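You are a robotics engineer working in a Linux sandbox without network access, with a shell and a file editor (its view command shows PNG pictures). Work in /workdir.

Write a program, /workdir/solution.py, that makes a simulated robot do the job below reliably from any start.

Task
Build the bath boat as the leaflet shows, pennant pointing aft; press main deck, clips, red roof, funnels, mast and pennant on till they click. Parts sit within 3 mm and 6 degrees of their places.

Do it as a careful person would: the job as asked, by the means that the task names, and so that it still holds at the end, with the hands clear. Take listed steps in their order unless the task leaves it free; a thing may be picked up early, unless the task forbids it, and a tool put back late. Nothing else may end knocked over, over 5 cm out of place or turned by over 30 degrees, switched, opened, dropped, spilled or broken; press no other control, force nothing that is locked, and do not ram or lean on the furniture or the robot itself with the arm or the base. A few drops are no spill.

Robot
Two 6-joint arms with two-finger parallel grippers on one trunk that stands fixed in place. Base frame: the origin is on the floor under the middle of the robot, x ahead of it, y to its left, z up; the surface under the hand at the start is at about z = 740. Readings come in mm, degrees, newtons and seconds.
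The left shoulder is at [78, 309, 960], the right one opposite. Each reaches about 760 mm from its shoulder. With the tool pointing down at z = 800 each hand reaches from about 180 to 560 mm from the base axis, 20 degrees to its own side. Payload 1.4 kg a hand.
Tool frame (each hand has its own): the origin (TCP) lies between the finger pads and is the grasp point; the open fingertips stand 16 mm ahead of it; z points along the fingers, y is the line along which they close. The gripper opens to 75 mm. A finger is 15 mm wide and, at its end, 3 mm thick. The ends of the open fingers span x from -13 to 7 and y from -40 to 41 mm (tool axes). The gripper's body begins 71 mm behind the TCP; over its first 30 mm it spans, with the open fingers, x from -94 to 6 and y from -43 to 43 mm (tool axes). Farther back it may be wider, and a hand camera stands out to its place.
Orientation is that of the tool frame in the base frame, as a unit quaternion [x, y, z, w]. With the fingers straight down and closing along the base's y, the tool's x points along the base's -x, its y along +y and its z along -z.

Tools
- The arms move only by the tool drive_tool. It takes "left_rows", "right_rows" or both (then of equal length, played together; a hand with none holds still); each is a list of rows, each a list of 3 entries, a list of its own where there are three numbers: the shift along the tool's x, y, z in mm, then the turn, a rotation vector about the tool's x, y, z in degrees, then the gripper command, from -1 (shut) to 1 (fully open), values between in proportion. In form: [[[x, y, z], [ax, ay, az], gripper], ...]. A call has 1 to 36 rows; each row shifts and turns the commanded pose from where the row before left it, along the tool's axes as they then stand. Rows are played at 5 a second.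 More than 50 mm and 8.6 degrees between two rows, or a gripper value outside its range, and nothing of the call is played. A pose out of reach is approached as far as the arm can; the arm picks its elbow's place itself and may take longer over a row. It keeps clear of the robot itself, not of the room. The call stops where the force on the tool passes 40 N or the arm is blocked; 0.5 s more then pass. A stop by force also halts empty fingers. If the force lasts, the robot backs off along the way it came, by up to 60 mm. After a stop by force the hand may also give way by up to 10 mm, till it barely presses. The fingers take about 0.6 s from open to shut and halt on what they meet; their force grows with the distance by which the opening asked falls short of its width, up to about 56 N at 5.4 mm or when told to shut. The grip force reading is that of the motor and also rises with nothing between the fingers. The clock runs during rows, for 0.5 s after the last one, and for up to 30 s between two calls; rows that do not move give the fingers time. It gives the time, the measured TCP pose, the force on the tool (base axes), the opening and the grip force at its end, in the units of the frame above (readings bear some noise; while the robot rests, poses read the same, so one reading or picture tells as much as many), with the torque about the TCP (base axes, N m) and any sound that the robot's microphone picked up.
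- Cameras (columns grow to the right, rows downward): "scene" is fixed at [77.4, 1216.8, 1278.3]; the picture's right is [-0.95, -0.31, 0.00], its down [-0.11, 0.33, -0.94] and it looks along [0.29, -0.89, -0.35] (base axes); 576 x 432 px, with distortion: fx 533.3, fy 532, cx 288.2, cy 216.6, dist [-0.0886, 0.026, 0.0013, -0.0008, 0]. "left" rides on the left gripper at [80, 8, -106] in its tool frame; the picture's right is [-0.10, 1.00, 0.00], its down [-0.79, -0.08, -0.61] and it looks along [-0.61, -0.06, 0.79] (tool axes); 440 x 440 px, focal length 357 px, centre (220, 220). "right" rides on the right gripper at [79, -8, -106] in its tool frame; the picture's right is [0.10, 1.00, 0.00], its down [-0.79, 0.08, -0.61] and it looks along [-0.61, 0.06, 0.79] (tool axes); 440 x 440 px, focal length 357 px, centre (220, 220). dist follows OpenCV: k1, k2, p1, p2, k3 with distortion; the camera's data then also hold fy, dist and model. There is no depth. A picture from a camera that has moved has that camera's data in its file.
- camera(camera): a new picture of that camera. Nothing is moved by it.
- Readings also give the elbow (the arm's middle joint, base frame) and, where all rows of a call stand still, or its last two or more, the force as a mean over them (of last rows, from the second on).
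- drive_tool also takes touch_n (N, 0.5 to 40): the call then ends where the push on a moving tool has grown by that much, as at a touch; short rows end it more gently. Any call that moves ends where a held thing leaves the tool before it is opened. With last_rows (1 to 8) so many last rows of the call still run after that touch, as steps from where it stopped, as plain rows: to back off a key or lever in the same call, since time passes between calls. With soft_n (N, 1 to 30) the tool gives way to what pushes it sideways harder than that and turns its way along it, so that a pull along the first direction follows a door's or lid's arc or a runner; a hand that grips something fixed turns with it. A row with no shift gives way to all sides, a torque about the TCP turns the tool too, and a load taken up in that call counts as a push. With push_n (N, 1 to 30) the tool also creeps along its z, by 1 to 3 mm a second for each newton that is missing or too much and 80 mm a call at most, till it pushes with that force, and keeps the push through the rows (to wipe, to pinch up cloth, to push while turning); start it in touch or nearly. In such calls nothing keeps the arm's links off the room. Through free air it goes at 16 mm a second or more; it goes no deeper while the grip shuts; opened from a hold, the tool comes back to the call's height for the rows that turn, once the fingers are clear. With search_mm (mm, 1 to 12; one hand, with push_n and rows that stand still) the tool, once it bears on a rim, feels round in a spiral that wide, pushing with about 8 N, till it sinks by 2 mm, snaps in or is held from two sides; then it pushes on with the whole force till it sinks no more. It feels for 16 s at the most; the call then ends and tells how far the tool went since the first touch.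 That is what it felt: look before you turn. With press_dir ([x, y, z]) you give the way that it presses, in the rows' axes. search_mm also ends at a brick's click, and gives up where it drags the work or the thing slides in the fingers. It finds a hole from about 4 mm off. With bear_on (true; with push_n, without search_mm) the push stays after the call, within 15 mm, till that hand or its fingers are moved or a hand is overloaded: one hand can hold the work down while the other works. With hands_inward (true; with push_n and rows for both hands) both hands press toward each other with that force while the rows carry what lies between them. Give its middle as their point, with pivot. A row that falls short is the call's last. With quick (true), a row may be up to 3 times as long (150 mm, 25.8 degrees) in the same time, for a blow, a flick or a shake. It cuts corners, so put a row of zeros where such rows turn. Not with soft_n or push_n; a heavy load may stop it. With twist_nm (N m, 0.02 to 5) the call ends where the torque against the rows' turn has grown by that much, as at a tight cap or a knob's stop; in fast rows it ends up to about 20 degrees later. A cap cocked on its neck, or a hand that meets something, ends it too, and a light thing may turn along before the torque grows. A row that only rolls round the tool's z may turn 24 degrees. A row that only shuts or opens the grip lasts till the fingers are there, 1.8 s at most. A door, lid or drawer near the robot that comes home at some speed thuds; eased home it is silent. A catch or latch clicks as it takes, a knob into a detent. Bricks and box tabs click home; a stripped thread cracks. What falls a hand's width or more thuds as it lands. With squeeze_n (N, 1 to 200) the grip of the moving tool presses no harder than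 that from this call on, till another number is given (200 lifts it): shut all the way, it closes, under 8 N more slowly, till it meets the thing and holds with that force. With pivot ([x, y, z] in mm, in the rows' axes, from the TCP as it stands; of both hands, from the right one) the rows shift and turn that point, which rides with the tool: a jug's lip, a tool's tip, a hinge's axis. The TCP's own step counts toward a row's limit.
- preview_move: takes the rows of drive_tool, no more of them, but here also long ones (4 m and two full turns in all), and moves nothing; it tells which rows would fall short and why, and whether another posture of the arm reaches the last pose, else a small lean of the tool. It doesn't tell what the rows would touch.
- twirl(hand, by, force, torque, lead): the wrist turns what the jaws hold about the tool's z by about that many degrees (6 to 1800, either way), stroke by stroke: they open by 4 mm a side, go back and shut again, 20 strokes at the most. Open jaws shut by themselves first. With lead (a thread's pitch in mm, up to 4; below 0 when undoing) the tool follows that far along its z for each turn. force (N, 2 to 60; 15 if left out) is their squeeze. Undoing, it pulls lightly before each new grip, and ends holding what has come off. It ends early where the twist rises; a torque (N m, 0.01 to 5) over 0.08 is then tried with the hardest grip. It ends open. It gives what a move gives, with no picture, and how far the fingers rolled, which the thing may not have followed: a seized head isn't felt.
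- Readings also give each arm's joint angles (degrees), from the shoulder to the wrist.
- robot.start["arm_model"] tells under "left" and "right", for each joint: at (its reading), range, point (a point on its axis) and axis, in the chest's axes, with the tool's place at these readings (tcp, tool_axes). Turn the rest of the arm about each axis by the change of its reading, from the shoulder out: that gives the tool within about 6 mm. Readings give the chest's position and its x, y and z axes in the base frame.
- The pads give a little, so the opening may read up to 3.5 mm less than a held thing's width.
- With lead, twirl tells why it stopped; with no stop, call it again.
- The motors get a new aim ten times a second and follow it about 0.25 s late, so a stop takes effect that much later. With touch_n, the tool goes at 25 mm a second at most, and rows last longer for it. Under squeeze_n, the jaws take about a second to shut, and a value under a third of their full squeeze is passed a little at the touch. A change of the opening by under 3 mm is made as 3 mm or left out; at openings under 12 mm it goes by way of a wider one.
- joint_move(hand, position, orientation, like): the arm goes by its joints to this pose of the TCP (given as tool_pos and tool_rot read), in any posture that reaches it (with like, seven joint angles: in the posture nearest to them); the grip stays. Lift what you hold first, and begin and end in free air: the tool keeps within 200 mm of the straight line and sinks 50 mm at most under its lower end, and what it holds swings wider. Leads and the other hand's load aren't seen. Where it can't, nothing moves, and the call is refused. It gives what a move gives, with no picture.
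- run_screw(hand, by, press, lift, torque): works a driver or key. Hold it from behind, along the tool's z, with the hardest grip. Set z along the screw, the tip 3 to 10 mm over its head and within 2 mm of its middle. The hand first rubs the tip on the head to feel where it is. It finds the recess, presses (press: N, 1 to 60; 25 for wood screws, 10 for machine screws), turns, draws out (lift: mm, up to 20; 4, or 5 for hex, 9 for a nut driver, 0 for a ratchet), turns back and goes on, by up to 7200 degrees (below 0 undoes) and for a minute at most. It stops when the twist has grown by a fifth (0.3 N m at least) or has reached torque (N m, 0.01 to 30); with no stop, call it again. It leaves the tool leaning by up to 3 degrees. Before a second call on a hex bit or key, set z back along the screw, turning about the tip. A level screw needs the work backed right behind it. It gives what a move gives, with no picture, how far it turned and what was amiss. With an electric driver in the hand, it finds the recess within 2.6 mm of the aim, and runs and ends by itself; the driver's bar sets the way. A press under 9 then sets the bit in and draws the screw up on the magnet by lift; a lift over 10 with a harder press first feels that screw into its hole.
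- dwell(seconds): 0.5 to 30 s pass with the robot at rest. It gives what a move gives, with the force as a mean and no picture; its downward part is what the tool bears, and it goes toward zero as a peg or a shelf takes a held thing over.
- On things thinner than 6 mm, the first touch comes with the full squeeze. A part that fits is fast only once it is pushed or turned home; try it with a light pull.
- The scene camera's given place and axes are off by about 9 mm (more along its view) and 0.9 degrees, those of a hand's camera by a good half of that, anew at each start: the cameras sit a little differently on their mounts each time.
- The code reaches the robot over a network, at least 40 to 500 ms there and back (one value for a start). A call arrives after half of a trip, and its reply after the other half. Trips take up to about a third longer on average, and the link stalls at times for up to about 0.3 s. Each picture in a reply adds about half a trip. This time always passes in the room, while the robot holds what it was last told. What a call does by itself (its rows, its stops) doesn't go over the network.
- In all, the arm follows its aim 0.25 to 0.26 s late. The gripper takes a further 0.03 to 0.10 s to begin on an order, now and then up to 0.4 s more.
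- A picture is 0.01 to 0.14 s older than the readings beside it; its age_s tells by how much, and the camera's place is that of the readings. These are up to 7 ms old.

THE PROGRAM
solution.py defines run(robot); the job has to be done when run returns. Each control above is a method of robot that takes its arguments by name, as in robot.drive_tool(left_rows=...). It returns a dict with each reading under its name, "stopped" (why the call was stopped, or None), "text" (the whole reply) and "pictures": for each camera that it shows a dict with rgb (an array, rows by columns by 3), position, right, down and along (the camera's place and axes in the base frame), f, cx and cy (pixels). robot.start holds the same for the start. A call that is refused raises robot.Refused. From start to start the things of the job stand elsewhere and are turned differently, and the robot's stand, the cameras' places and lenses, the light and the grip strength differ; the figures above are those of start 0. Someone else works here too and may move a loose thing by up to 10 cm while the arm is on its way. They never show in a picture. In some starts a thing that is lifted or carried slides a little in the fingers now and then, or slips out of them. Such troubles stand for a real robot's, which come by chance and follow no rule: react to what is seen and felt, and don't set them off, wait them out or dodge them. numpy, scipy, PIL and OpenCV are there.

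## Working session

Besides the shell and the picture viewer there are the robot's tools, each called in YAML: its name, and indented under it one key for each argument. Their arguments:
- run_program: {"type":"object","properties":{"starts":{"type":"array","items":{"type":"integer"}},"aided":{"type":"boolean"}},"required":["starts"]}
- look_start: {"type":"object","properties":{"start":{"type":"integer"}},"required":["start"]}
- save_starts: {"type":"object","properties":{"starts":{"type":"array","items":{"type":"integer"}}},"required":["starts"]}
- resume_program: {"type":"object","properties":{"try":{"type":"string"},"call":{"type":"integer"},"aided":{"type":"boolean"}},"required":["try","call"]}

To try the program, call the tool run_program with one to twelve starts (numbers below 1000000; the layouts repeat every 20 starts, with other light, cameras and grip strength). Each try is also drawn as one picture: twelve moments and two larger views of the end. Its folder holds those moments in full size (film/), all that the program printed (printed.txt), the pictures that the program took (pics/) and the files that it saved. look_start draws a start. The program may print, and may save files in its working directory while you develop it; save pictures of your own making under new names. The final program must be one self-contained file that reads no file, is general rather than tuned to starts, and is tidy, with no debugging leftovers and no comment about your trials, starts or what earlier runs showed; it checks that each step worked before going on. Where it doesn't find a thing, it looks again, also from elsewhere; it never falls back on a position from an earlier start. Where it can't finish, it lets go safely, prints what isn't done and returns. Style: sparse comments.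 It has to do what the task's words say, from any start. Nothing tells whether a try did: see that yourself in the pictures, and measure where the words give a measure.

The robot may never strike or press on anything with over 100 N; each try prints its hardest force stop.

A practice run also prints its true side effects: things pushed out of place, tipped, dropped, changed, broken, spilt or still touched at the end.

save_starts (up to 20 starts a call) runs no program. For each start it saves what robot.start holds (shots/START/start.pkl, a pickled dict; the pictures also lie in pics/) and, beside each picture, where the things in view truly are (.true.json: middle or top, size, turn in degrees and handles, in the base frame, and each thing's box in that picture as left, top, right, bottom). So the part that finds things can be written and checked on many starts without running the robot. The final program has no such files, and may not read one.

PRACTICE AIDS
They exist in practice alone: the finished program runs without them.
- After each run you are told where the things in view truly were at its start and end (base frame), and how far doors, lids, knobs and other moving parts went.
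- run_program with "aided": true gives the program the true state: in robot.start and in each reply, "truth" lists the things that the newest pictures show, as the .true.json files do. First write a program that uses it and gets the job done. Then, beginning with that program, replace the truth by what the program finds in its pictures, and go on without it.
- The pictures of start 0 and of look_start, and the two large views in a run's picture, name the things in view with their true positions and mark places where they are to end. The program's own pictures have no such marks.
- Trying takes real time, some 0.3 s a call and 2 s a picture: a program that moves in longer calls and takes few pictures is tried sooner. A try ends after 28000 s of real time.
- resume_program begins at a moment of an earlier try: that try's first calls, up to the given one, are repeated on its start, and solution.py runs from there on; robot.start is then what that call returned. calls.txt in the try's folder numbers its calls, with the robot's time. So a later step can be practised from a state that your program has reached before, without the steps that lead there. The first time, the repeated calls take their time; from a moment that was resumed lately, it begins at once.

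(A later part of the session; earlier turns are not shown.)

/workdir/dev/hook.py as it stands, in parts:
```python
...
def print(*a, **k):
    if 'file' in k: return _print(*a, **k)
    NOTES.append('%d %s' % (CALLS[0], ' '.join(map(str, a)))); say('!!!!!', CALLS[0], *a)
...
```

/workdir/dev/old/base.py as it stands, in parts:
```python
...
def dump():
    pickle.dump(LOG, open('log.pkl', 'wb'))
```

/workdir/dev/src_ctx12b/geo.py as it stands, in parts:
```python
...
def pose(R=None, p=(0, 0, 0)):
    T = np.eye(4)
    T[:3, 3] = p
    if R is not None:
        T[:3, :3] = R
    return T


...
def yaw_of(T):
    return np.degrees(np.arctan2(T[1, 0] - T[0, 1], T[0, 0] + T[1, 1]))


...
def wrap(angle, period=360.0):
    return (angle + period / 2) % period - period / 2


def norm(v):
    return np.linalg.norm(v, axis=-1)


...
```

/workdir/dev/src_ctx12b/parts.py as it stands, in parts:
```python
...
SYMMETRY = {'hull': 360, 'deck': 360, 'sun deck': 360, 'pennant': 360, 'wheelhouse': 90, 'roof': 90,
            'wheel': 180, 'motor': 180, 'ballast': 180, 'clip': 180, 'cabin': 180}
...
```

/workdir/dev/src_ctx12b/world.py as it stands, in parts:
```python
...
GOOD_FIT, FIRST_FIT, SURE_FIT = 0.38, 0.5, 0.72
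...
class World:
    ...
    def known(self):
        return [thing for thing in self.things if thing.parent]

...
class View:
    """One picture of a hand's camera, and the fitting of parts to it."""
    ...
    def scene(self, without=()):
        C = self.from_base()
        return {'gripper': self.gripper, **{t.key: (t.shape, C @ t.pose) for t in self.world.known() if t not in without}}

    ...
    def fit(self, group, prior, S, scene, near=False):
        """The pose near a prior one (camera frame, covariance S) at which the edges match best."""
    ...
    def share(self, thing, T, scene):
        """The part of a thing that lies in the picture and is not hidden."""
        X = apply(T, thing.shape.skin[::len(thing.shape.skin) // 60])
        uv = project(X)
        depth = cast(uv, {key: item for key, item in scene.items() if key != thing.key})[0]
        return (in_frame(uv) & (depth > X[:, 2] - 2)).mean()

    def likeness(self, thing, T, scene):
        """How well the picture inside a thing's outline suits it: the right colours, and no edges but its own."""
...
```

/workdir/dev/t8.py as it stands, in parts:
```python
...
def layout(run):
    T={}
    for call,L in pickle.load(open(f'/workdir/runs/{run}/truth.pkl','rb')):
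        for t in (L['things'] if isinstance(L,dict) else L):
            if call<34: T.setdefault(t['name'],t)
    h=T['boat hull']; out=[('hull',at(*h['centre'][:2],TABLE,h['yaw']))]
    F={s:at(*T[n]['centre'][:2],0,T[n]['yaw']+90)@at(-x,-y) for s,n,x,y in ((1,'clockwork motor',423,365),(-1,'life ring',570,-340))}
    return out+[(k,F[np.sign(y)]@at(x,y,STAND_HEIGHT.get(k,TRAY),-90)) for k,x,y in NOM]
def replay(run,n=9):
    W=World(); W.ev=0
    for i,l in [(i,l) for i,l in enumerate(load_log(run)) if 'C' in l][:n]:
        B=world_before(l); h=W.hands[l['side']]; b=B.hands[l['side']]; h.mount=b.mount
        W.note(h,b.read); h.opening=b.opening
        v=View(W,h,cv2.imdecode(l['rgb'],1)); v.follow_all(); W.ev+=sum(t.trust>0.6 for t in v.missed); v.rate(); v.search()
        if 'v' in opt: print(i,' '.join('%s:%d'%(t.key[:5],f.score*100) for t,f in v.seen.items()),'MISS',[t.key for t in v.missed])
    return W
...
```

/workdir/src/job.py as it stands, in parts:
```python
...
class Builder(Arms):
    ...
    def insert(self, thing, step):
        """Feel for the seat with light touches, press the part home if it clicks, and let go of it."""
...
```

```bash
cd /workdir; sed -n 1,300p src/job.py
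```

```text
from plan import *

OPEN, SHUT = 1.0, -1.0
BERTH = at(355, 45, TABLE, -90)
SPRING = 0.11  # mm per newton by which an arm yields unseen by its readings
SURVEY = {'right': [(450, -330), (600, -330), (600, -190), (450, -190)],
          'left': [(450, 430), (600, 420), (600, 290), (450, 290), (520, 80)]}
FARTHER = [(380, -80), (560, -60), (680, -250), (520, -450), (330, -420), (300, -230),
           (620, 120), (680, 350), (540, 540), (340, 500), (310, 300), (380, 120),
           (240, 50), (240, 200), (240, -100), (260, 420), (260, -420)]


class Mishap(Exception):
    pass


def grip_for(opening):
    return float(np.clip(opening / 37.5 - 1, SHUT, OPEN))


def camera_pose(picture):
    axes = np.c_[picture['right'], picture['down'], picture['along']]
    return pose(Rotation.from_matrix(axes).as_matrix(), picture['position'])


def gap_between(A, B):
    """Distance of two poses, with a degree counted as two millimetres."""
    return norm(untwist(inv(A) @ B) * [1, 1, 1, 2, 2, 2])


class Arms:
    """Moving the hands and looking with them."""

    def __init__(self, robot):
        self.robot, self.world = robot, World()
        self.hands = list(self.world.hands.values())
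        self.grips = {hand: OPEN for hand in self.hands}
        self.aims, self.clicked, self.steadying, self.grasp, self.troubles = {}, False, None, None, 0
        self.note(robot.start)
        for hand in self.hands:
            hand.mount = hand.given_mount = inv(hand.read) @ camera_pose(robot.start['pictures'][hand.side])

    def note(self, reply):
        self.reply = reply
        for hand in self.hands:
            R = Rotation.from_quat(reply[hand.side + '_tool_rot']).as_matrix()
            self.world.note(hand, pose(R, reply[hand.side + '_tool_pos']))
            hand.opening = reply[hand.side + '_opening']

    def load(self, hand):
        return next((thing for thing in self.world.things if thing.parent is hand), None)

    def other(self, hand):
        return self.hands[hand is self.hands[0]]

    def call(self, control, **arguments):
        try:
            reply = getattr(self.robot, control)(**arguments)
        except self.robot.Refused as refusal:
            raise Mishap(f'refused: {refusal}')
        heard = reply.get('heard', '')
        if 'snap' in heard or 'pop' in heard:
            self.clicked = heard.rfind('snap') > heard.rfind('pop')
        return reply

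    def play(self, hand, aims, grip=None, step=40, rest=0, touching=False):
        """Move through aims in straight lines, then stand still for some rows.

        In free air a move starts from the reading; after a touch it starts from where the arm was aimed."""
        grip = self.grips[hand] = self.grips[hand] if grip is None else grip
        rows, here = [], self.aims.pop(hand, hand.read)
        for aim in aims:
            move = untwist(inv(here) @ aim)
            n = int(max(norm(move[:3]) / step, norm(move[3:]) / 8)) + 1
            shift = move[:3] / n
            for _ in range(n):
                rows.append([shift.tolist(), (move[3:] / n).tolist(), grip])
                shift = shift @ twist(move / n)[:3, :3]
            here = aim
        calm = 4 * (not touching and gap_between(hand.read, here) > 5 and sways(hand.side, here))
        rows += [[[0, 0, 0], [0, 0, 0], grip]] * max(rest, calm, not rows)
        for k in range(0, len(rows), 36):
            self.note(self.call('drive_tool', **{hand.side + '_rows': rows[k:k + 36]}))
            if self.load(hand) and hand.opening < 0.45 * self.grasp.reading - 0.5:
                self.lose(self.load(hand), 'slipped out of the fingers')
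            if self.reply['stopped']:
                return False
        if touching:
            self.aims[hand] = here
        return True

    def drive(self, hand, path=(), *arguments, **options):
        return self.play(hand, [hand.reading_for(T) for T in path], *arguments, **options)

    def lose(self, thing, why):
        self.world.put(thing, TABLE_TOP, at(*thing.pose[:2, 3], TRAY, yaw_of(thing.pose)), LOOSE)
        thing.trust, thing.placed, thing.fallen, thing.laid_up = 0.0, False, True, np.zeros(3)
        raise Mishap(f'the {thing.kind} {why}')

    def push(self, hand):
        return self.reply.get(hand.side + '_mean force', self.reply[hand.side + '_contact_force'])[2]

    def settle(self, hand, target, point=FINGERTIP, tolerance=0.6):
        """Put right the last millimetres of a move; a hand that meets something stays a little higher, or backs off."""
        lifts = [1.5, 1.5]
        for _ in range(6):
            if self.push(hand) > 6 and lifts:
                target = raised(target, lifts.pop())
                self.drive(hand, [target])
                continue
            miss = apply(target, point) - apply(hand.pose, point)
            if self.push(hand) > 8:
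                break
            if norm(untwist(inv(hand.pose) @ target)[3:]) > 1.0:
                self.drive(hand, [target])
            elif norm(miss * [1, 1, 0.4]) > tolerance:
                self.drive(hand, [pose(p=0.7 * miss) @ hand.pose])
            else:
                break
        if self.push(hand) > 8 or gap_between(hand.pose, target) > 8:
            self.drive(hand, [raised(hand.pose, 30)], step=10)
            raise Mishap(f'the {hand.side} hand is held up')

    def unsteady(self):
        hand, self.steadying = self.steadying, None
        if hand:
            self.drive(hand, [raised(hand.pose, 45)], step=12)

    def travel(self, hand, goal):
        if hand is self.steadying:
            self.unsteady()
        load = self.load(hand)
        for _ in range(3):
            path = route(self.world, hand, goal, load)
            if not load and self.grips[hand] < OPEN and path[0][2, 3] > hand.pose[2, 3] + 20:
                self.drive(hand, path[:2])
                path = route(self.world, hand, goal)
            self.drive(hand, path, None if load else OPEN, 35 if load else 45)
            if gap_between(hand.pose, goal) < 15:
                return
            self.drive(hand, rest=4)
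        raise Mishap(f'the {hand.side} arm does not get to its goal')

    def hover(self, hand, T):
        """Go to where the hand is above a pose, and above all that stands round it."""
        self.travel(hand, above(hand, raised(T, 35), ceiling(self.world, [T]), self.load(hand)))

    def park(self, hand):
        spot = np.array([300, 1.25 * BASES[hand.side][1], 930])
        if norm(hand.pose[:3, 3] - spot) > 25:
            self.travel(hand, pose(facing(0, 5), spot))

    def picture(self, hand):
        picture = self.call('camera', camera=hand.side)['pictures'][hand.side]
        self.world.note(hand, camera_pose(picture) @ inv(hand.given_mount))
        return picture['rgb']

    def look(self, hand, suspects=()):
        """Update the world from a picture; one that lacks expected things is taken again."""
        for _ in range(2):
            view = View(self.world, hand, self.picture(hand))
            view.follow_all(suspects)
            if not any(thing.trust and thing.parent is TABLE_TOP for thing in view.missed):
                break
        view.rate()
        view.search(suspects)
        return view

    def calibrate(self, hand):
        """Find the camera's place on the hand, if need be against several backgrounds."""
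        fits = []
        for x, y in (300, 1), (320, 0.6), (260, 1.4):
            self.drive(hand, sweep(hand.side, hand.pose, pose(facing(0, -10), (x, y * BASES[hand.side][1], 900))))
            shots = []
            for grip in (SHUT, 0.0, OPEN):
                self.drive(hand, grip=grip, rest=1)
                shots.append((Picture(self.picture(hand)), hand.opening))
            fits.append(find_mount(hand.given_mount, shots))
            hand.mount, score = max(fits, key=lambda fit: fit[1])
            if score > FIRST_FIT:
                break

    def peer(self, hand, spot, distance=270, turn=0, suspects=()):
        """A view of a spot, if the hand is free and can get one."""
        T = None if self.load(hand) else viewpoint(self.world, hand, np.r_[spot, TRAY][:3], distance, turn)
        if T is None:
            return ()
        self.park(self.other(hand))
        with suppress(Mishap):
            self.travel(hand, T)
        return self.look(hand, suspects)

    def nearest(self, spot):
        return min(self.hands, key=lambda hand: (bool(self.load(hand)), norm(BASES[hand.side][:2] - spot[:2])))

    def find(self, thing):
        """Look for a lost thing round the place where it was last, then over the whole table, each time from a new side."""
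        x, y = thing.centre[:2]
        survey, turn = SURVEY['left'] + SURVEY['right'], (0, 20, -20)[self.troubles % 3]
        near = [(x + dx, y + dy) for dx, dy in ((0, 0), (0, 80), (0, -80), (80, 0), (-80, 0))] if thing.sighted else survey
        rest = sorted(survey + FARTHER, key=lambda spot: np.hypot(spot[0] - x, spot[1] - y))
        for k, spot in enumerate(near + near[:1] + rest):
            if thing.trust and (not thing.fallen or self.examine(thing)):
                return
            thing.fallen |= k == len(near) and thing is not self.world.hull
            self.peer(self.nearest(spot), spot, 270, turn, [thing])
            if thing.trust and not thing.fallen:
                self.peer(self.nearest(thing.centre), thing.centre, 230, turn - np.copysign(25, turn))
        thing.fallen = thing.handled
        raise Mishap(f'the {thing.kind} is not to be seen')

    def examine(self, thing):
        """Settle how a fallen part lies, and whether it is there at all, by pictures from three sides."""
        hand, last, spot, views = self.nearest(thing.centre), thing.pose, thing.centre, []
        for looker, turn in (self.other(hand), 0), *product([hand], (50, -50, 0, 25, -25)):
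            self.world.put(thing, TABLE_TOP, last, PERCHED)
            thing.trust = 1.0
            view = len(views) < 3 and self.peer(looker, spot, 210, turn)
            if view:
                view.hand = copy(looker)
                views.append(view)
        evidence, T = verdict(views, thing, spot)
        if evidence < 0.25:
            thing.parent, thing.trust = None, 0.0
            return False
        self.world.put(thing, TABLE_TOP, T, (3, 3, 2, 3, 3, 3))
        thing.fallen, thing.trust = False, 1.0
        return True

    def watch(self, hand, thing, tolerance=18):
        """Look, and make sure that a thing is still where it was."""
        before = thing.pose
        view = self.look(hand, [thing])
        if thing not in view and thing.parent is TABLE_TOP:
            thing.trust = 0.0
        if thing not in view or gap_between(before, thing.pose) > tolerance:
            raise Mishap(f'the {thing.kind} is not where it was')
        return view


class Builder(Arms):
    """The steps of the job."""

    def __init__(self, robot):
        super().__init__(robot)
        self.named, self.tried, self.flaws = {'hull': self.world.hull}, [], []

    def place_for(self, step):
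        return self.named[step.base].pose @ at(*step.place)

    def grip(self, thing, grasp):
        hand = grasp.hand

        def tool(lift):
            T = thing.pose @ grasp.hold
            return pose(p=lift * unit(UP - T[:3, 1] * T[2, 1])) @ T

        self.park(self.other(hand))
        self.hover(hand, tool(0))
        if not grasp.stopover:
            self.watch(hand, thing)
        if grasp.stopover or hand.pose[2, 3] > tool(65)[2, 3]:
            self.drive(hand, [tool(45)], grip_for(grasp.opening), step=25)
            self.watch(hand, thing, 10)
        self.drive(hand, [tool(25)], grip_for(grasp.opening), step=20, rest=1)
        self.drive(hand, [tool(0)], step=12)
        self.look(hand, [thing])
        if thing.trust and gap_between(hand.pose, tool(0)) < 12:
            self.settle(hand, tool(0), tolerance=1.0)
            self.drive(hand, grip=SHUT, rest=4)
        if not -4.5 < hand.opening - grasp.width < 2:
            self.let_go(hand, grasp)
            raise Mishap(f'the fingers missed the {thing.kind}')
        grasp.reading = hand.opening

    def let_go(self, hand, grasp):
        self.drive(hand, grip=grip_for(grasp.opening), rest=3, touching=True)
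        self.drive(hand, [raised(hand.pose, 45)], step=15)

    def choose(self, thing, *plans, pressing=False):
        """The best grasp of the first plan that has one."""
        for grasps in plans:
            grasp = cheapest(self.world, thing, grasps, self.tried, pressing)
            if grasp:
                self.tried.append(grasp)
                return grasp
        self.peer(self.nearest(thing.centre), thing.centre, 210, 20 * (-1) ** self.troubles, [thing])
        raise Mishap(f'there is no way to grip the {thing.kind}')

    def berth(self):
        """Draw the hull to where both hands can work on it, unless it is there."""
        world, hull = self.world, self.world.hull
        self.find(hull)
        off = untwist(inv(BERTH) @ hull.pose)
        if norm(off[:2] / [45, 28]) < 1 and abs(off[5]) < 10:
            return
        self.unsteady()
        grasp = self.choose(hull, grasps_to(BERTH, [h for h in self.hands if not self.load(h)], hull, GRIPS['hull']))
        hand = grasp.hand
        self.grip(hull, grasp)
```

```bash
cd /workdir; sed -n 300,600p src/job.py
```

```text
        self.grip(hull, grasp)
        held = inv(hull.pose) @ hand.pose
        self.drive(hand, [raised(T @ held, 1) for T in (hull.pose, BERTH)], step=15, rest=1)
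        T = hand.pose @ inv(held)
        world.put(hull, TABLE_TOP, at(*T[:2, 3], TABLE, yaw_of(T)), (5, 5, 0.3, 0.2, 0.2, 3))
        self.let_go(hand, grasp)
        self.hover(hand, hull.pose @ held)
        self.watch(hand, hull)
        if gap_between(BERTH, hull.pose) > 25:
            raise Mishap('the hull is not at its berth')

    def bear_on(self, hand, thing, point, R, depth):
        """Bring the shut fingertips down on a point of the boat: the pose at which they touch."""
        def tool(lift):
            return raised(pose(R, apply(thing.pose, point) - R @ FINGER_END), lift)

        self.hover(hand, tool(0))
        self.watch(hand, self.world.hull)
        self.drive(hand, [tool(10)], SHUT, step=15, rest=2)
        self.watch(hand, self.world.hull)
        self.settle(hand, tool(5), tolerance=0.9)
        self.drive(hand, [tool(-depth)], step=4, rest=2, touching=True)
        return tool(0)

    def steady(self, hand):
        """Hold the bow down, so that pressing on the stern's forks does not tip the boat."""
        if hand is not self.steadying:
            self.bear_on(hand, self.named['deck'], (65, 0, 4.3), facing(0, 5), 8)
            self.steadying = hand

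    def make_room(self, hand, step):
        (self.steady if step.kind == 'clip' else self.park)(self.other(hand))

    def take(self, thing, grasp):
        world, hand = self.world, grasp.hand
        self.grip(thing, grasp)
        if thing.kind == 'wheel' and not thing.handled:
            world.stands = apply(at(*thing.pose[:3, 3], yaw_of(thing.pose)), CRADLE.skin)
        local, point = inv(hand.pose) @ thing.pose, apply(grasp.hold, FINGERTIP)
        R = Rotation.align_vectors([[0, 1, 0]], [local[:3, :3] @ grasp.hold[:3, 1]])[0].as_matrix() @ local[:3, :3]
        world.put(thing, hand, hand.pose @ pose(R, apply(local, point) * [1, 0, 1] - R @ point),
                  (0.5, 0.3, 0.5, 0.8, 1.0, 0.8), hand.pose @ at(*FINGERTIP))
        self.grasp, thing.placed, thing.handled = grasp, False, True
        self.drive(hand, [raised(hand.pose, 30)], step=12)
        self.look(hand)

    def way_to_fetch(self, thing, step):
        """A grasp that serves to fit a part; where it lies badly for that, one that serves to lay it down better."""
        goal, spots, grips = self.place_for(step), free_spots(self.world, thing), GRIPS[thing.kind]
        spins = (0,) if step.kind in SYMMETRY or 'sailor' in step.kind else (0, 30, -30, 60, -60)
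        if tilt_of(thing.pose) > 45 and thing.kind in TURNING_GRIPS:
            plans = [grasps_to_turn(spots, self.hands, thing)]
        else:
            self.world.align(thing, goal)
            plans = [grasps_to(goal, self.hands, thing, grips, spins, step.clicks)]
            plans += [grasps_to(thing.shape.laid(rot('z', yaw_of(goal)), spot), self.hands, thing,
                                grips + SHIFTING_GRIPS.get(thing.kind, []), (0, 60, -60))
                      for spot in spots if self.troubles and norm(spot - thing.centre) > 50]
        grasp = self.choose(thing, *plans, pressing=step.clicks)
        grasp.stopover = norm((grasp.goal - goal)[:3, 3]) > 1
        return grasp

    def fetch(self, thing, step):
        thing.fallen |= thing.parent is TABLE_TOP and self.troubles % 2 and (thing.handled or self.troubles > 2)
        for _ in range(6):
            if not isinstance(thing.parent, Hand):
                self.find(thing)
                self.take(thing, self.way_to_fetch(thing, step))
            if not self.grasp.stopover:
                return
            self.set_down(thing)
        raise Mishap(f'the {thing.kind} keeps lying badly')

    def set_down(self, thing):
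        hand, shape = thing.parent, thing.shape
        places = [shape.laid(rot('z', yaw), spot) for spot in free_spots(self.world, thing) for yaw in (-90, 90, -45, -135)]
        place = self.grasp.goal if self.grasp.stopover else max(
            places, key=lambda T: min(margin(hand, T @ inv(thing.local)), 20))
        self.park(self.other(hand))
        self.hover(hand, place @ inv(thing.local))
        self.look(hand)
        self.drive(hand, [raised(place, 18) @ inv(thing.local)], step=15)
        self.look(hand)
        for lift in range(12, -12, -3):
            if self.push(hand) < 7:
                self.drive(hand, [raised(place, lift) @ inv(thing.local)], step=3, rest=2, touching=True)
        self.world.put(thing, TABLE_TOP, place, FALLEN)
        thing.fallen, thing.trust, thing.laid_up = True, 1.0, place[:3, 2]
        self.let_go(hand, self.grasp)

    def insert(self, thing, step):
        """Feel for the seat with light touches, press the part home if it clicks, and let go of it."""
        world, hand, spin = self.world, thing.parent, at(yaw=self.grasp.spin)

        def tool(lift):
            return raised(self.place_for(step) @ spin, lift) @ inv(thing.local)

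        def height():
            return thing.pose[2, 3] - self.place_for(step)[2, 3]

        def check():
            if thing not in self.watch(hand, world.hull) or margin(hand, tool(0)) < 2:
                self.set_down(thing)
                raise Mishap(f'the {step.name} is not held as it should be')

        def lean_on(seated):
            self.drive(hand, [raised(seated, -3)], step=4, rest=2, touching=True)
            if not step.clicks and height() > 1.5 and self.push(hand) < 10:
                self.drive(hand, [raised(seated, -6)], step=4, rest=2, touching=True)
            self.look(hand)
            return seated

        def centre():
            """Slide a clip along its slot to the middle, where it can click."""
            for tries_left in (2, 1, 0):
                self.settle(hand, tool(2.6), thing.local[:3, 3], 0.7)
                seated = lean_on(raised(hand.pose, -height()))
                if self.clicked or not tries_left or -0.6 < (inv(self.place_for(step)) @ thing.pose)[1, 3] < 1.3:
                    return seated
                self.drive(hand, [raised(seated, 4)], step=3, rest=1)

        self.make_room(hand, step)
        self.hover(hand, tool(step.depth))
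        check()
        if height() > step.depth + 40:
            self.drive(hand, [tool(step.depth + 20)], step=20)
            check()
        # The wheel has end play, so a clip goes down outboard of it.
        aside = pose(p=world.hull.pose[:3, 1] * 2.5 * np.sign(step.place[1]) * (step.kind == 'clip'))
        probe, lags = max(step.depth - 6, -3), []
        self.drive(hand, [aside @ tool(step.depth + 4.5)], step=10)
        self.clicked = False
        for _ in range(14):
            check()
            shift = aside @ pose(p=next_try(thing.pose[:3, 3] - (hand.pose @ hand.mount)[:3, 3], lags))
            self.settle(hand, shift @ tool(step.depth + 2.2), thing.local[:3, 3], 0.5)
            seated, idle = raised(hand.pose, -height()), self.push(hand)
            self.drive(hand, [raised(seated, probe)], step=3, rest=2, touching=True)
            lags.append(step.depth - height() - SPRING * (self.push(hand) - idle))
            if self.clicked or lags[-1] > min(step.depth - 3.6, 3):
                seated = centre() if step.kind == 'clip' and not self.clicked else lean_on(seated)
                if self.clicked or height() < min(step.depth - 2, 4.5 if step.clicks else 2.5):
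                    break
            self.drive(hand, [shift @ tool(step.depth + 7)], step=5)
        else:
            self.set_down(thing)
            raise Mishap(f'the {step.name} does not go in')
        if step.clicks:
            self.press(hand, seated, self.place_for(step)[:3, 3], 6.5 if step.kind in SHOULDERED else 3.2)
        eased = raised(hand.read, SPRING * self.push(hand) - (0.7 if step.clicks else 1.4))
        self.play(hand, [eased], step=5, rest=1, touching=True)
        world.put(thing, self.named[step.base], self.place_for(step), (0.7, 0.7, 1, 0.7, 0.7, 1))
        thing.placed = True
        world.doubt(world.hull, (1.5, 1.5, 0, 0, 0, 1))
        self.let_go(hand, self.grasp)
        self.hover(hand, seated)

    def press(self, hand, seated, point, slide):
        """Push harder and harder till it clicks or slides, aiming so that the soft wrist keeps its place."""
        def tip():
            return apply(hand.read, FINGERTIP) + SPRING * self.push(hand) * UP

        read, first, sideways = hand.reading_for(seated), tip(), np.zeros(3)
        point = apply(read @ inv(seated), point)
        for force in range(10, 54, 4):
            if self.clicked or self.push(hand) > 33 or tip()[2] < first[2] - slide:
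                break
            sideways = np.clip(sideways + [0.22, 0.22, 0] * (first - tip()), -2, 2)
            aims = [straining(hand.side, read, point, force, share, sideways) for share in (0.7, 0.35, 0)]
            aim = next((T for T in aims if posture(hand.side, T)[2] > 1), aims[-1])
            if not self.play(hand, [aim], step=4, rest=2, touching=True):
                break

    def tamp(self, thing, step):
        """Press on the top of a part that slid in the fingers before it clicked."""
        top = thing.shape.V[:, 2].max()
        spots = [(np.array([x, y / 2, top]), 0, AROUND) for (x, y, _), _, _ in GRIPS[thing.kind][:3]]
        hands = [self.grasp.hand] if step.kind == 'clip' else self.hands
        way = cheapest(self.world, thing, grasps_to(thing.pose, hands, thing, spots, pressing=True), pressing=True)
        if way is None:
            raise Mishap(f'there is no way to press on the {step.name}')
        hand = way.hand
        self.make_room(hand, step)
        T = self.bear_on(hand, thing, apply(way.hold, FINGER_END), (thing.pose @ way.hold)[:3, :3], 3)
        self.press(hand, T, apply(T, FINGER_END), 4)
        self.drive(hand, [raised(T, 3), raised(T, 40)], step=8)
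        self.world.doubt(thing, (0.5, 0.5, 1, 0.7, 0.7, 1))
        self.world.doubt(self.world.hull, (1.5, 1.5, 0, 0, 0, 1))
        self.hover(hand, T)
        return hand

    def sits(self, thing, step, slack=1.0):
        T = inv(self.place_for(step)) @ thing.pose
        turn = wrap(yaw_of(T), SYMMETRY.get(step.kind, 1))
        tilt = np.degrees(abs(T[2, 1])) if step.kind == 'wheel' else tilt_of(T)
        return max(norm(apply(T, thing.shape.centre) - thing.shape.centre) / 2.8, np.hypot(turn, tilt) / 5) < slack

    def inspect(self, thing, step, hand, slack=1.0):
        """Whether a part sits at its place; where the first picture leaves doubt, it is seen from other sides."""
        sightings = thing in self.look(hand, [thing])
        for looker, turn in (hand, 0), (self.other(hand), 0), (hand, 35), (self.other(hand), -35):
            if sightings > 2 or sightings and self.sits(thing, step, slack):
                break
            sightings += thing in self.peer(looker, thing.centre, 200, turn, [thing])
        if not sightings:
            self.lose(thing, 'is not on the boat')
        return self.sits(thing, step, slack)

    def points_aft(self, thing, step):
        """Check the pennant's direction; while it is off, twist it on the mast."""
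        hand = self.grasp.hand
        for tries_left in (3, 2, 1, 0):
            with suppress(Mishap):
                self.world.doubt(thing, (0, 0, 0, 0, 0, 5))
                if thing in self.look(hand, [thing]) or thing in self.peer(hand, thing.centre, 200, 0, [thing]):
                    if abs(yaw_of(inv(self.place_for(step)) @ thing.pose)) < 4:
                        return True
                    if tries_left:
                        self.grip(thing, self.grasp)
                        self.drive(hand, [self.place_for(step) @ inv(thing.pose) @ hand.pose], rest=2)
                        self.world.put(thing, thing.parent, self.place_for(step), (0.7, 0.7, 1, 0.7, 0.7, 1))
                        self.let_go(hand, self.grasp)
                        self.hover(hand, thing.pose @ self.grasp.hold)
        return False

    def fit_part(self, step):
        self.berth()
        spare = [thing for thing in self.world.things if thing.kind == step.kind and thing not in self.named.values()]
        thing = max(spare, key=lambda thing: (isinstance(thing.parent, (Hand, Thing)), thing.trust))
        self.fetch(thing, step)
        hand = thing.parent
        self.insert(thing, step)
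        if step.clicks and not self.clicked and self.inspect(thing, step, hand, 2):
            hand = self.tamp(thing, step)
        if step.clicks and self.clicked:
            self.look(hand)
        elif not self.inspect(thing, step, hand, 1 if self.troubles < 2 else 1.4) or step.clicks:
            raise Mishap(f'the {step.name} is not home')
        self.named[step.name] = thing
        if step.kind == 'pennant' and not self.points_aft(thing, step):
            self.flaws.append('the pennant does not point aft')

    def persist(self, action, *arguments):
        self.tried = []
        for self.troubles in range(7):
            try:
                action(*arguments)
                return True
            except (Mishap, ValueError) as mishap:
                print('Trouble:', mishap)
                with suppress(Mishap):
                    self.unsteady()
        return False

    def survey(self):
        for side, spots in SURVEY.items():
            for spot in spots:
                self.peer(self.world.hands[side], spot)

    def clear_hands(self):
        for hand in self.hands:
            if self.load(hand):
                self.set_down(self.load(hand))
            self.park(hand)

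    def review(self):
        """Look the boat over; a loose part that has left its place counts as not fitted."""
        loose = [step for step in STEPS if step.kind in LOOSE_ON_TOP and step.name in self.named]
        views = [self.peer(hand, self.world.hull.centre + 30 * UP, 240) for hand in self.hands]
        for step in loose:
            thing = self.named.pop(step.name)
            seen = any(thing in view for view in views)
            if seen and self.sits(thing, step) or self.inspect(thing, step, self.nearest(thing.centre)):
                self.named[step.name] = thing

    def assemble(self):
        for _ in range(3):
            if not all(step.name in self.named or self.persist(self.fit_part, step) for step in STEPS):
                break
            self.persist(self.review)
            if len(self.named) > len(STEPS):
                break
        self.persist(self.clear_hands)
        undone = self.flaws + [f'the {step.name} is not fitted' for step in STEPS if step.name not in self.named]
        print('Not done: ' + ', '.join(undone) if undone else 'The boat is built.')

    def build(self):
        for hand in self.hands:
            self.persist(self.calibrate, hand)
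        self.persist(self.survey)
        self.assemble()


def run(robot):
    Builder(robot).build()
```

```bash
cd /workdir; cat dev/t8.py; cat src/plan.py
```

```text
"""t8.py runs... : replays the survey looks through the tracker and compares the result with the known layout"""
import sys; sys.path.insert(0,'/workdir/src'); sys.path.insert(0,'/workdir/dev')
import collections,time,os
from dbg import *
opt=dict(a.split('=') for a in sys.argv[1:] if '=' in a); runs=sorted(os.path.basename(d) for a in sys.argv[1:] if '=' not in a for d in glob.glob(f'/workdir/runs/{a}*' if '_' not in a else f'/workdir/runs/{a}'))
NOM=[('motor',423,365),('ballast',423,450),('deck',627,363),('wheel',450,272),('clip',530,385),('clip',530,325),('cabin',500,450),('sun deck',645,-170),('life ring',570,-340),('wheelhouse',645,-265),('roof',645,-340),('orange sailor',423,-245),('green sailor',423,-160),('blue sailor',423,-330),('mast',570,-275),('funnel',570,-150),('funnel',570,-210),('pennant',495,-310),('crown',495,-150),('crown',495,-210)]
def layout(run):
    T={}
    for call,L in pickle.load(open(f'/workdir/runs/{run}/truth.pkl','rb')):
        for t in (L['things'] if isinstance(L,dict) else L):
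            if call<34: T.setdefault(t['name'],t)
    h=T['boat hull']; out=[('hull',at(*h['centre'][:2],TABLE,h['yaw']))]
    F={s:at(*T[n]['centre'][:2],0,T[n]['yaw']+90)@at(-x,-y) for s,n,x,y in ((1,'clockwork motor',423,365),(-1,'life ring',570,-340))}
    return out+[(k,F[np.sign(y)]@at(x,y,STAND_HEIGHT.get(k,TRAY),-90)) for k,x,y in NOM]
def replay(run,n=9):
    W=World(); W.ev=0
    for i,l in [(i,l) for i,l in enumerate(load_log(run)) if 'C' in l][:n]:
        B=world_before(l); h=W.hands[l['side']]; b=B.hands[l['side']]; h.mount=b.mount
        W.note(h,b.read); h.opening=b.opening
        v=View(W,h,cv2.imdecode(l['rgb'],1)); v.follow_all(); W.ev+=sum(t.trust>0.6 for t in v.missed); v.rate(); v.search()
        if 'v' in opt: print(i,' '.join('%s:%d'%(t.key[:5],f.score*100) for t,f in v.seen.items()),'MISS',[t.key for t in v.missed])
    return W
def one(run):
    truth=layout(run); res=[]; t0=time.process_time(); W=replay(run); used=set()
    for k,T in truth:
        hit=[t for t in W.known() if t.trust and t.kind==k and norm((t.pose-T)[:2,3])<30 and abs(wrap(yaw_of(t.pose)-yaw_of(T),SYMMETRY.get(k,1)))<10]; used|=set(hit)
        res.append((run,k,'ok' if hit else 'miss',hit[0].trust if hit else 0,norm((hit[0].pose-T)[:2,3]) if hit and k!='pennant' else np.nan))
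    res+=[(run,t.kind,'false',t.trust,t.pose[:2,3].round(),round(yaw_of(t.pose))) for t in W.known() if t.trust and t not in used]
    return res,(time.process_time()-t0,W.ev)
if __name__=='__main__':
    from multiprocessing import Pool
    out=Pool(2).map(one,runs,1); R=[r for o,_ in out for r in o]; by=collections.defaultdict(list); nm=lambda r:r[1:3]+'_'+r.split('start')[1]
    for r in R: by[r[1]].append(r)
    for k,rs in sorted(by.items()):
        ok=[r[3] for r in rs if r[2]=='ok']; ms=[nm(r[0]) for r in rs if r[2]=='miss']
        if ms or 'all' in opt or any(r[2]=='false' for r in rs): print('%-14s ok %3d (min %.2f p50 %.2f) miss %2d %s'%(k,len(ok),*np.percentile(ok or [0],[0,50]),len(ms),' '.join(ms[:12])), *['FALSE %s %.2f %s %s'%(nm(r[0]),*r[3:]) for r in rs if r[2]=='false'][:5])
    print('miss',sum(r[2]=='miss' for r in R),'false',sum(r[2]=='false' for r in R),'ok',sum(r[2]=='ok' for r in R),'cpu/run %.0f, misses of trusted %.2f'%tuple(np.mean([t for _,t in out],0)),'err p50/90/max',np.nanpercentile([r[4] for r in R if r[2]=='ok'],[50,90,100]).round(1),'trust %.3f'%np.mean([r[3] for r in R if r[2]=='ok']))
from world import *


PALM = np.array([[-94, -65, -200], [10, 65, -54]])
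LENS = np.array([[-22, -22, -28], [22, 22, 4]])
SPARE_ROOM = ((490, 120), (490, 50), (490, -20), (540, 50), (300, 390), (300, -300))


def raised(T, by):
    return pose(p=(0, 0, by)) @ T


def facing(heading, pitch):
    return rot('z', heading) @ rot('y', -pitch) @ DOWN


def box_gap(points, low, high):
    return np.maximum(np.subtract(low, points), np.subtract(points, high)).max(1)


def lowest(hand, T, opening=75, load=None):
    """Height of the lowest point of the gripper at pose T, and of its load."""
    corners = np.array([[5.1, 3, 16], [-2.7, 3, 16], [8, 4, 13], [-98, 24, -48], [10, 24, -54]]) + [0, opening / 2, 0]
    lens = apply(hand.mount, list(product(*LENS.T)))
    carried = [apply(load.local, load.shape.V)] if load else []
    return apply(T, np.vstack([corners, corners * [1, -1, 1], lens, *carried]))[:, 2].min()


def clearance(hand, T, points, opening, closed, floor):
    """Least distance to the points and to the floor, as the fingers at pose T close from one opening to another.

    What is far from the fingertips is known less well and counts as nearer."""
    bottom = lowest(hand, T, opening)
    p = apply(inv(T), points[(points[:, 2] > bottom - 30) & (np.abs(points - T[:3, 3]).max(1) < 180)])
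    x, y, z = p[:, 0], np.abs(p[:, 1]), p[:, 2]
    far, outer = np.interp(z, FINGER[:, 0], FINGER[:, 2]), np.interp(z, FINGER[:, 0], FINGER[:, 4])
    slant = np.interp(z, (-46, -30), (0.4, 0.74))
    fingers = np.max([z - 16, x - 8.5, (far - x) * slant, closed / 2 - y, (y - opening / 2 - outer) * 0.95], 0)
    gaps = np.min([fingers, box_gap(p, *PALM), box_gap(apply(inv(hand.mount), p), *LENS)], 0)
    return np.min(gaps - np.clip(0.07 * (norm(p - FINGERTIP) - 40), 0, 4), initial=bottom - floor)


def floor_under(shape, T):
    return np.clip(apply(T, shape.V)[:, 2].min(), TABLE, TRAY)


def ceiling(world, way):
    """A height above all that stands near a way or might have been pushed onto it."""
    tops, spots = [TRAY + (50 if all(thing.trust for thing in world.things) else 90)], np.array(way)[:, :2, 3]
    for thing in world.known():
        if not isinstance(thing.parent, Hand) and norm(spots - thing.centre[:2]).min() < 170 + thing.shape.radius:
            tops.append(apply(thing.pose, thing.shape.V)[:, 2].max())
    return max(tops) + 12


def margin(hand, T):
    return posture(hand.side, hand.reading_for(T))[2]


def bearing(side, point):
    x, y = np.subtract(point[:2], BASES[side][:2])
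    return np.degrees(np.arctan2(y, x))


def sweep(side, start, end):
    """Poses from one to the other, on an arc about the arm's base and without a turn past the wrist's stop."""
    base = BASES[side]

    def polar(T):
        x, y, z = T[:3, 3] - base
        heading = bearing(side, T[:3, 3])
        R = rot('z', -heading) @ T[:3, :3] @ DOWN
        lean = Rotation.from_matrix(R @ rot('z', -yaw_of(R))).as_rotvec(degrees=True)
        return np.r_[np.hypot(x, y), z, heading, yaw_of(R), lean]

    def cartesian(q):
        R = Rotation.from_rotvec(q[4:], degrees=True).as_matrix() @ rot('z', q[3]) @ DOWN
        return at(*base, q[2]) @ pose(R, (q[0], 0, q[1]))

    a, b = polar(start), polar(end)
    n = int(max(norm(start[:3, 3] - end[:3, 3]) / 30, norm((b - a)[3:]) / 12)) + 1
    return [cartesian(a + (b - a) * k / n) for k in range(1, n + 1)]


def above(hand, T, height, load=None):
    """The pose, raised till hand and load are above a height and leaned about the fingertips as the arm needs."""
    tip, best = apply(T, FINGERTIP), (-np.inf, T)
    heading = rot('z', bearing(hand.side, tip))
    for lean in (0, 4, -4, 8, -8, 14, -14, 20, 28, 36, 45):
        R = heading @ rot('y', -lean) @ heading.T
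        leaned = pose(R, tip - R @ tip) @ T
        leaned = raised(leaned, max(height - lowest(hand, leaned, hand.opening if load else 75, load), 0))
        best = max(best, (margin(hand, leaned), leaned), key=lambda option: option[0])
        if best[0] > 9:
            break
    return best[1]


def route(world, hand, goal, load=None):
    """Straight up, over everything, and down to the goal."""
    way = [hand.pose, *sweep(hand.side, hand.pose, goal)]
    height = ceiling(world, way)
    path = [above(hand, T, height, load) for T in way]
    climb = [above(hand, raised(hand.pose, 30), TABLE, load)] if path[0][2, 3] > hand.pose[2, 3] + 40 else []
    return [*climb, *path, goal] if path[-1][2, 3] > goal[2, 3] + 3 else [*climb, *path[:-1], goal]


def viewpoint(world, hand, spot, distance, turn=0):
    """A pose from which a spot shows just below the fingers, or None."""
    for farther, pitch in product((0, 30, 60, 90), range(10, 50, 5)):
        R = facing(bearing(hand.side, spot) + turn, pitch)
        T = pose(R, spot - R @ apply(hand.mount, (distance + farther) * unit(np.array([0, -0.32, 1]))))
        if margin(hand, T) > 10 and lowest(hand, T) > ceiling(world, [T]):
            return T
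    return None


def next_try(sight, lags):
    """Where to feel for a seat next.

    A picture is least sure along the line of sight. A part that stopped lower than its seat's rim is
    taken to be that much nearer on this line; the tries spiral round the place that follows from it."""
    if not lags:
        return np.zeros(3)
    along, k = unit(sight * [1, 1, 0]), len(lags) - 1
    middle = np.clip(np.median(lags) * norm(sight[:2]) / abs(sight[2]), -2.5, 2.5) * (0.6 if k else 1)
    u, v, _ = np.sqrt(k) * rot('z', 137.5 * k + 42.5)[0]
    return (middle + 0.85 * u) * along + 0.5 * v * np.cross(UP, along)


def free_spots(world, thing):
    """The places on the bare table where a part would have the most room, the best first."""
    points = world.obstacles([thing])[::5, :2]
    spots = [np.array([x, y, TABLE]) for x, y in SPARE_ROOM]
    rooms = [min(norm(points - spot[:2]).min() - thing.shape.radius, 45) for spot in spots]
    return [spot for spot, room in zip(spots, rooms) if room > max(rooms) - 15]


class Grasp:
    """A hand's hold on a part, and the pose to which it can carry it."""

    def __init__(self, hand, hold, width, goal, cost, spin=0):
        self.hand, self.hold, self.width, self.goal, self.cost, self.spin = hand, hold, width, goal, cost, spin
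        self.opening, self.reading, self.stopover = min(width + 14, 75) if width else 0, 0.0, False

    def resembles(self, other):
        return self.hand is other.hand and norm(untwist(inv(self.hold) @ other.hold)) < 12


def cheapest(world, thing, grasps, failed=(), pressing=False):
    """The best of the grasps that has room both where the thing is and where it is to go."""
    others = world.obstacles([thing]), world.obstacles([t for t in world.known() if t.rests_on(thing)])
    best = None
    for grasp in sorted(grasps, key=lambda grasp: grasp.cost):
        if best and grasp.cost > best.cost:
            break
        hand, places = grasp.hand, (thing.pose, grasp.goal)
        room = min(margin(hand, raised(T @ grasp.hold, by)) for T in places for by in (0, 45))
        if room < 3:
            continue
        grasp.cost += 6 * (room < 8)
        if pressing and margin(hand, straining(hand.side, grasp.goal @ grasp.hold, grasp.goal[:3, 3], 30)) < 2:
            grasp.cost += 3
        gap = min(clearance(hand, raised(T @ grasp.hold, by), points, grasp.opening, grasp.width - 3,
                            floor_under(thing.shape, T)) + 5 * (by > 0)
                  for T, points in zip(places, others) for by in (0, 20))
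        grasp.cost += 0.6 * max(6 - gap, 0) + 2 * sum(map(grasp.resembles, failed))
        if gap > 0.5 and (best is None or grasp.cost < best.cost):
            best = grasp
    return best


def grasps_to(goal, hands, thing, grips, spins=(0,), pressing=False):
    """Ways within reach to hold an upright thing and bring it to a goal, which may be turned by one of the spins."""
    for rank, (point, width, headings) in enumerate(grips):
        for heading, pitch, hand in product(headings, (*range(-5, 50, 5), 32.5), hands):
            R = facing(heading, pitch)
            hold = pose(R, point - R @ (FINGERTIP if width else FINGER_END))
            room = posture(hand.side, thing.pose @ hold)[2]
            for spin in spins if room > 0 else ():
                T = goal @ at(yaw=spin) @ hold
                least = min(room, posture(hand.side, T)[2])
                if least > 0:
                    cost = min(rank, 1) + 3 * (rank > 2) + abs(pitch - 8) / 15 + 75 / (least + 4)
                    cost += 5 * bool(spin) + abs(spin) / 60 + 6 * (headings is AROUND and thing.kind in SYMMETRY)
                    cost += pressing * 4 * np.abs(give(hand.side, T, goal[:3, 3])[3:]).sum()
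                    yield Grasp(hand, hold, width, goal @ at(yaw=spin), cost, spin)


def turns_left(kind, down):
    """How many quarter turns between the fingers bring a part from this side onto its foot."""
    side = np.abs(down).argmax()
    if side == 2:
        return 2 * (down[2] > 0)
    return 1 if any(axis == 1 - side for *_, axis in TURNING_GRIPS.get(kind, ())) else 2


def turning_holds(thing):
    """Holds from above on a tumbled part, with width and cost; the closing line should be one worth turning about."""
    kind, down = thing.kind, -thing.pose[2, :3]
    for point, width, axis in TURNING_GRIPS.get(kind, ()):
        frame = (rot('z', 90), np.eye(3), rot('x', 90))[axis]
        futile = min(turns_left(kind, sign * np.cross(frame[:, 1], down)) for sign in (1, -1)) >= turns_left(kind, down)
        for heading, pitch, depth in product(ACROSS, range(0, 360, 5), (4, 1)):
            R = frame @ facing(heading, pitch)
            if abs(down[axis]) < 0.5 and R[:, 2] @ down > 0.55:
                yield pose(R, point - R @ (FINGERTIP - depth * UP)), width, 10 * futile - depth / 3


def grasps_to_turn(spots, hands, thing):
    """Ways to turn a tumbled part about the line along which the fingers close, and let it down on the table.

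    One that lies too awkwardly for this is first laid down unturned, with that line toward the arm."""
    shape, down, floor = thing.shape, -thing.pose[2, :3], floor_under(thing.shape, thing.pose)
    body = apply(thing.pose, shape.skin[::3])
    for (hold, width, awkward), hand in product(turning_holds(thing), hands):
        T = thing.pose @ hold
        room = posture(hand.side, T)[2]
        if room < 8 or clearance(hand, T, body, width + 14, width + 3, floor) < 0.5:
            continue
        for pitch in range(-55, 80, 5):
            downs = [hold[:3, :3] @ -facing(0, pitch + error)[2] for error in (0, -5, 5)]
            sides = [shape.falls_on(d) for d in downs]
            left, fall = max(turns_left(thing.kind, side) for side in sides), np.degrees(norm(sides[0] - downs[0]))
            gains = fall < 35 and left < turns_left(thing.kind, down)
            elsewhere = [spot for spot in spots if norm(spot - thing.centre) > 60 and norm(downs[0] - down) < 0.05]
            cost = 20 * left + fall / 3 + awkward + 3 * abs(T[2, 0] - 0.2) + abs(pitch) / 30
            for spot, turn in product(spots if gains else elsewhere, (90, -90, 70, -70)):
                goal = shape.laid(facing(bearing(hand.side, spot) + turn, pitch) @ hold[:3, :3].T, spot)
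                least = min(room, posture(hand.side, goal @ hold)[2])
                if least > 8 and lowest(hand, goal @ hold, width + 14) > TABLE + 1:
                    yield Grasp(hand, hold, width, goal, cost + 2 * (abs(turn) < 90) + 75 / (least + 4))
```

```bash
cd /workdir; export OMP_NUM_THREADS=1 OPENBLAS_NUM_THREADS=1; ls runs | sed 's/_.*//' | uniq -c | tr '\n' ' '; echo; cat > dev/tl.py <<'E'
"""tl.py runs : score and likeness of adopted claims, true and false"""
import sys; sys.path.insert(0,'/workdir/src'); sys.path.insert(0,'/workdir/dev')
from t8 import *
import t8
def one(run):
    truth=layout(run); out=[]; old=View.adopt
    def adopt(self,thing,guess,fit,doubt,riders=()):
        lk=self.likeness(thing,fit.T,self.scene([t for t in self.world.known() if t.trust<SURE_FIT or t is thing]))
        sh=self.share(thing,fit.T,self.scene([thing]))
        r=old(self,thing,guess,fit,doubt,riders)
        if r:
            ok=any(k==thing.kind and norm((thing.pose-T)[:2,3])<35 and abs(wrap(yaw_of(thing.pose)-yaw_of(T),SYMMETRY.get(k,1)))<15 for k,T in truth)
            out.append((run,thing.kind,ok,fit.score,lk,sh,fit.points,thing.pose[:2,3].round(),round(yaw_of(thing.pose))))
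        return r
    View.adopt=adopt
    replay(run); View.adopt=old
    return out
if __name__=='__main__':
    from multiprocessing import Pool
    R=[r for o in Pool(2).map(one,runs,1) for r in o]
    pickle.dump(R,open('/tmp/tl.pkl','wb'))
    for k in sorted({r[1] for r in R}):
        a=np.array([r[3:5] for r in R if r[1]==k and r[2]])
        print('%-14s n %3d score min/p10/p50 %s like %s'%(k,len(a),np.percentile(a[:,0],[0,10,50]).round(2),np.percentile(a[:,1],[0,10,50]).round(2)))
        for r in R:
            if r[1]==k and not r[2]: print('     FALSE',r[0],'%.2f like %.2f share %.2f'%r[3:6],*r[6:])
E
time python3 dev/tl.py 015 060
```

```text
      1 002       1 003       1 004       1 005       1 006       5 007       1 008       1 009       1 010       1 011       1 012       1 013       4 014      12 015       8 016       1 017       1 018       3 019       2 020       4 021       1 022       6 023       2 024       1 025       1 026       8 027       1 028       1 029       8 030       1 031       1 032       4 033       8 034       1 035       1 036       1 037       1 038       8 039       1 040       4 041       4 042       4 043       8 044       1 045       8 046       8 047       1 048       1 049       8 050       1 051       8 052       8 053       8 060 
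ballast        n  19 score min/p10/p50 [0.7  0.71 0.76] like [0.8  0.87 0.91]
     FALSE 015_start24 0.58 like 0.37 share 0.59 92 [ 666. -278.] -175
     FALSE 015_start26 0.70 like 0.46 share 0.69 79 [684. -94.] -85
     FALSE 015_start27 0.70 like 0.54 share 0.59 83 [ 640. -281.] -178
     FALSE 015_start30 0.52 like 0.89 share 0.64 67 [ 603. -547.] -179
     FALSE 015_start33 0.54 like 0.63 share 0.75 85 [ 646. -559.] 179
     FALSE 015_start35 0.65 like 0.45 share 0.59 80 [ 646. -277.] -171
     FALSE 060_start1021 0.64 like 0.69 share 0.61 72 [ 644. -562.] -2
     FALSE 060_start1040 0.73 like 0.42 share 0.61 63 [681. -86.] -90
     FALSE 060_start1055 0.52 like 0.65 share 0.66 104 [ 644. -269.] 173
     FALSE 060_start96 0.57 like 0.47 share 0.54 81 [ 644. -251.] -87
blue sailor    n  19 score min/p10/p50 [0.65 0.67 0.79] like [0.63 0.65 0.66]
cabin          n  18 score min/p10/p50 [0.66 0.84 0.91] like [0.93 0.93 0.95]
clip           n  39 score min/p10/p50 [0.65 0.74 0.83] like [0.54 0.66 0.74]
     FALSE 015_start24 0.56 like 0.39 share 0.70 52 [ 506. -159.] -113
     FALSE 015_start24 0.55 like 0.55 share 1.00 93 [ 502. -217.] -5
     FALSE 015_start27 0.57 like 0.46 share 0.97 56 [ 617. -375.] -4
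     FALSE 015_start27 0.52 like 0.56 share 1.00 76 [ 684. -160.] -154
     FALSE 015_start35 0.54 like 0.46 share 0.60 41 [ 485. -164.] -119
     FALSE 060_start1005 0.55 like 0.69 share 1.00 58 [ 634. -370.] -177
     FALSE 060_start1021 0.56 like 0.40 share 0.97 67 [ 635. -375.] 175
     FALSE 060_start1021 0.68 like 0.74 share 0.62 44 [519. 386.] -52
     FALSE 060_start1040 0.51 like 0.52 share 1.00 93 [ 491. -210.] 178
     FALSE 060_start1055 0.53 like 0.70 share 1.00 57 [ 620. -374.] 1
crown          n  40 score min/p10/p50 [0.7  0.81 0.91] like [0.52 0.66 0.8 ]
deck           n  19 score min/p10/p50 [0.5  0.64 0.86] like [0.76 0.78 0.85]
funnel         n  40 score min/p10/p50 [0.64 0.73 0.85] like [0.49 0.5  0.61]
green sailor   n  18 score min/p10/p50 [0.66 0.69 0.79] like [0.61 0.65 0.67]
hull           n  19 score min/p10/p50 [0.6  0.67 0.81] like [0.56 0.59 0.66]
     FALSE 060_start2 0.51 like 0.53 share 0.31 160 [576.  58.] 97
     FALSE 060_start2 0.50 like 0.56 share 0.93 919 [569.  82.] 85
life ring      n  20 score min/p10/p50 [0.64 0.69 0.8 ] like [0.71 0.86 0.92]
mast           n  20 score min/p10/p50 [0.77 0.79 0.86] like [0.35 0.39 0.47]
motor          n  19 score min/p10/p50 [0.73 0.76 0.83] like [0.77 0.78 0.81]
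orange sailor  n  21 score min/p10/p50 [0.57 0.63 0.79] like [0.54 0.55 0.59]
pennant        n  20 score min/p10/p50 [0.65 0.74 0.87] like [0.59 0.61 0.68]
roof           n  20 score min/p10/p50 [0.53 0.56 0.81] like [0.61 0.72 0.81]
sun deck       n  20 score min/p10/p50 [0.76 0.8  0.84] like [0.64 0.7  0.75]
wheel          n  20 score min/p10/p50 [0.62 0.64 0.69] like [0.36 0.36 0.4 ]
wheelhouse     n  25 score min/p10/p50 [0.52 0.58 0.7 ] like [0.62 0.71 0.78]
real	2m40.834s
user	4m48.876s
sys	0m4.883s
```

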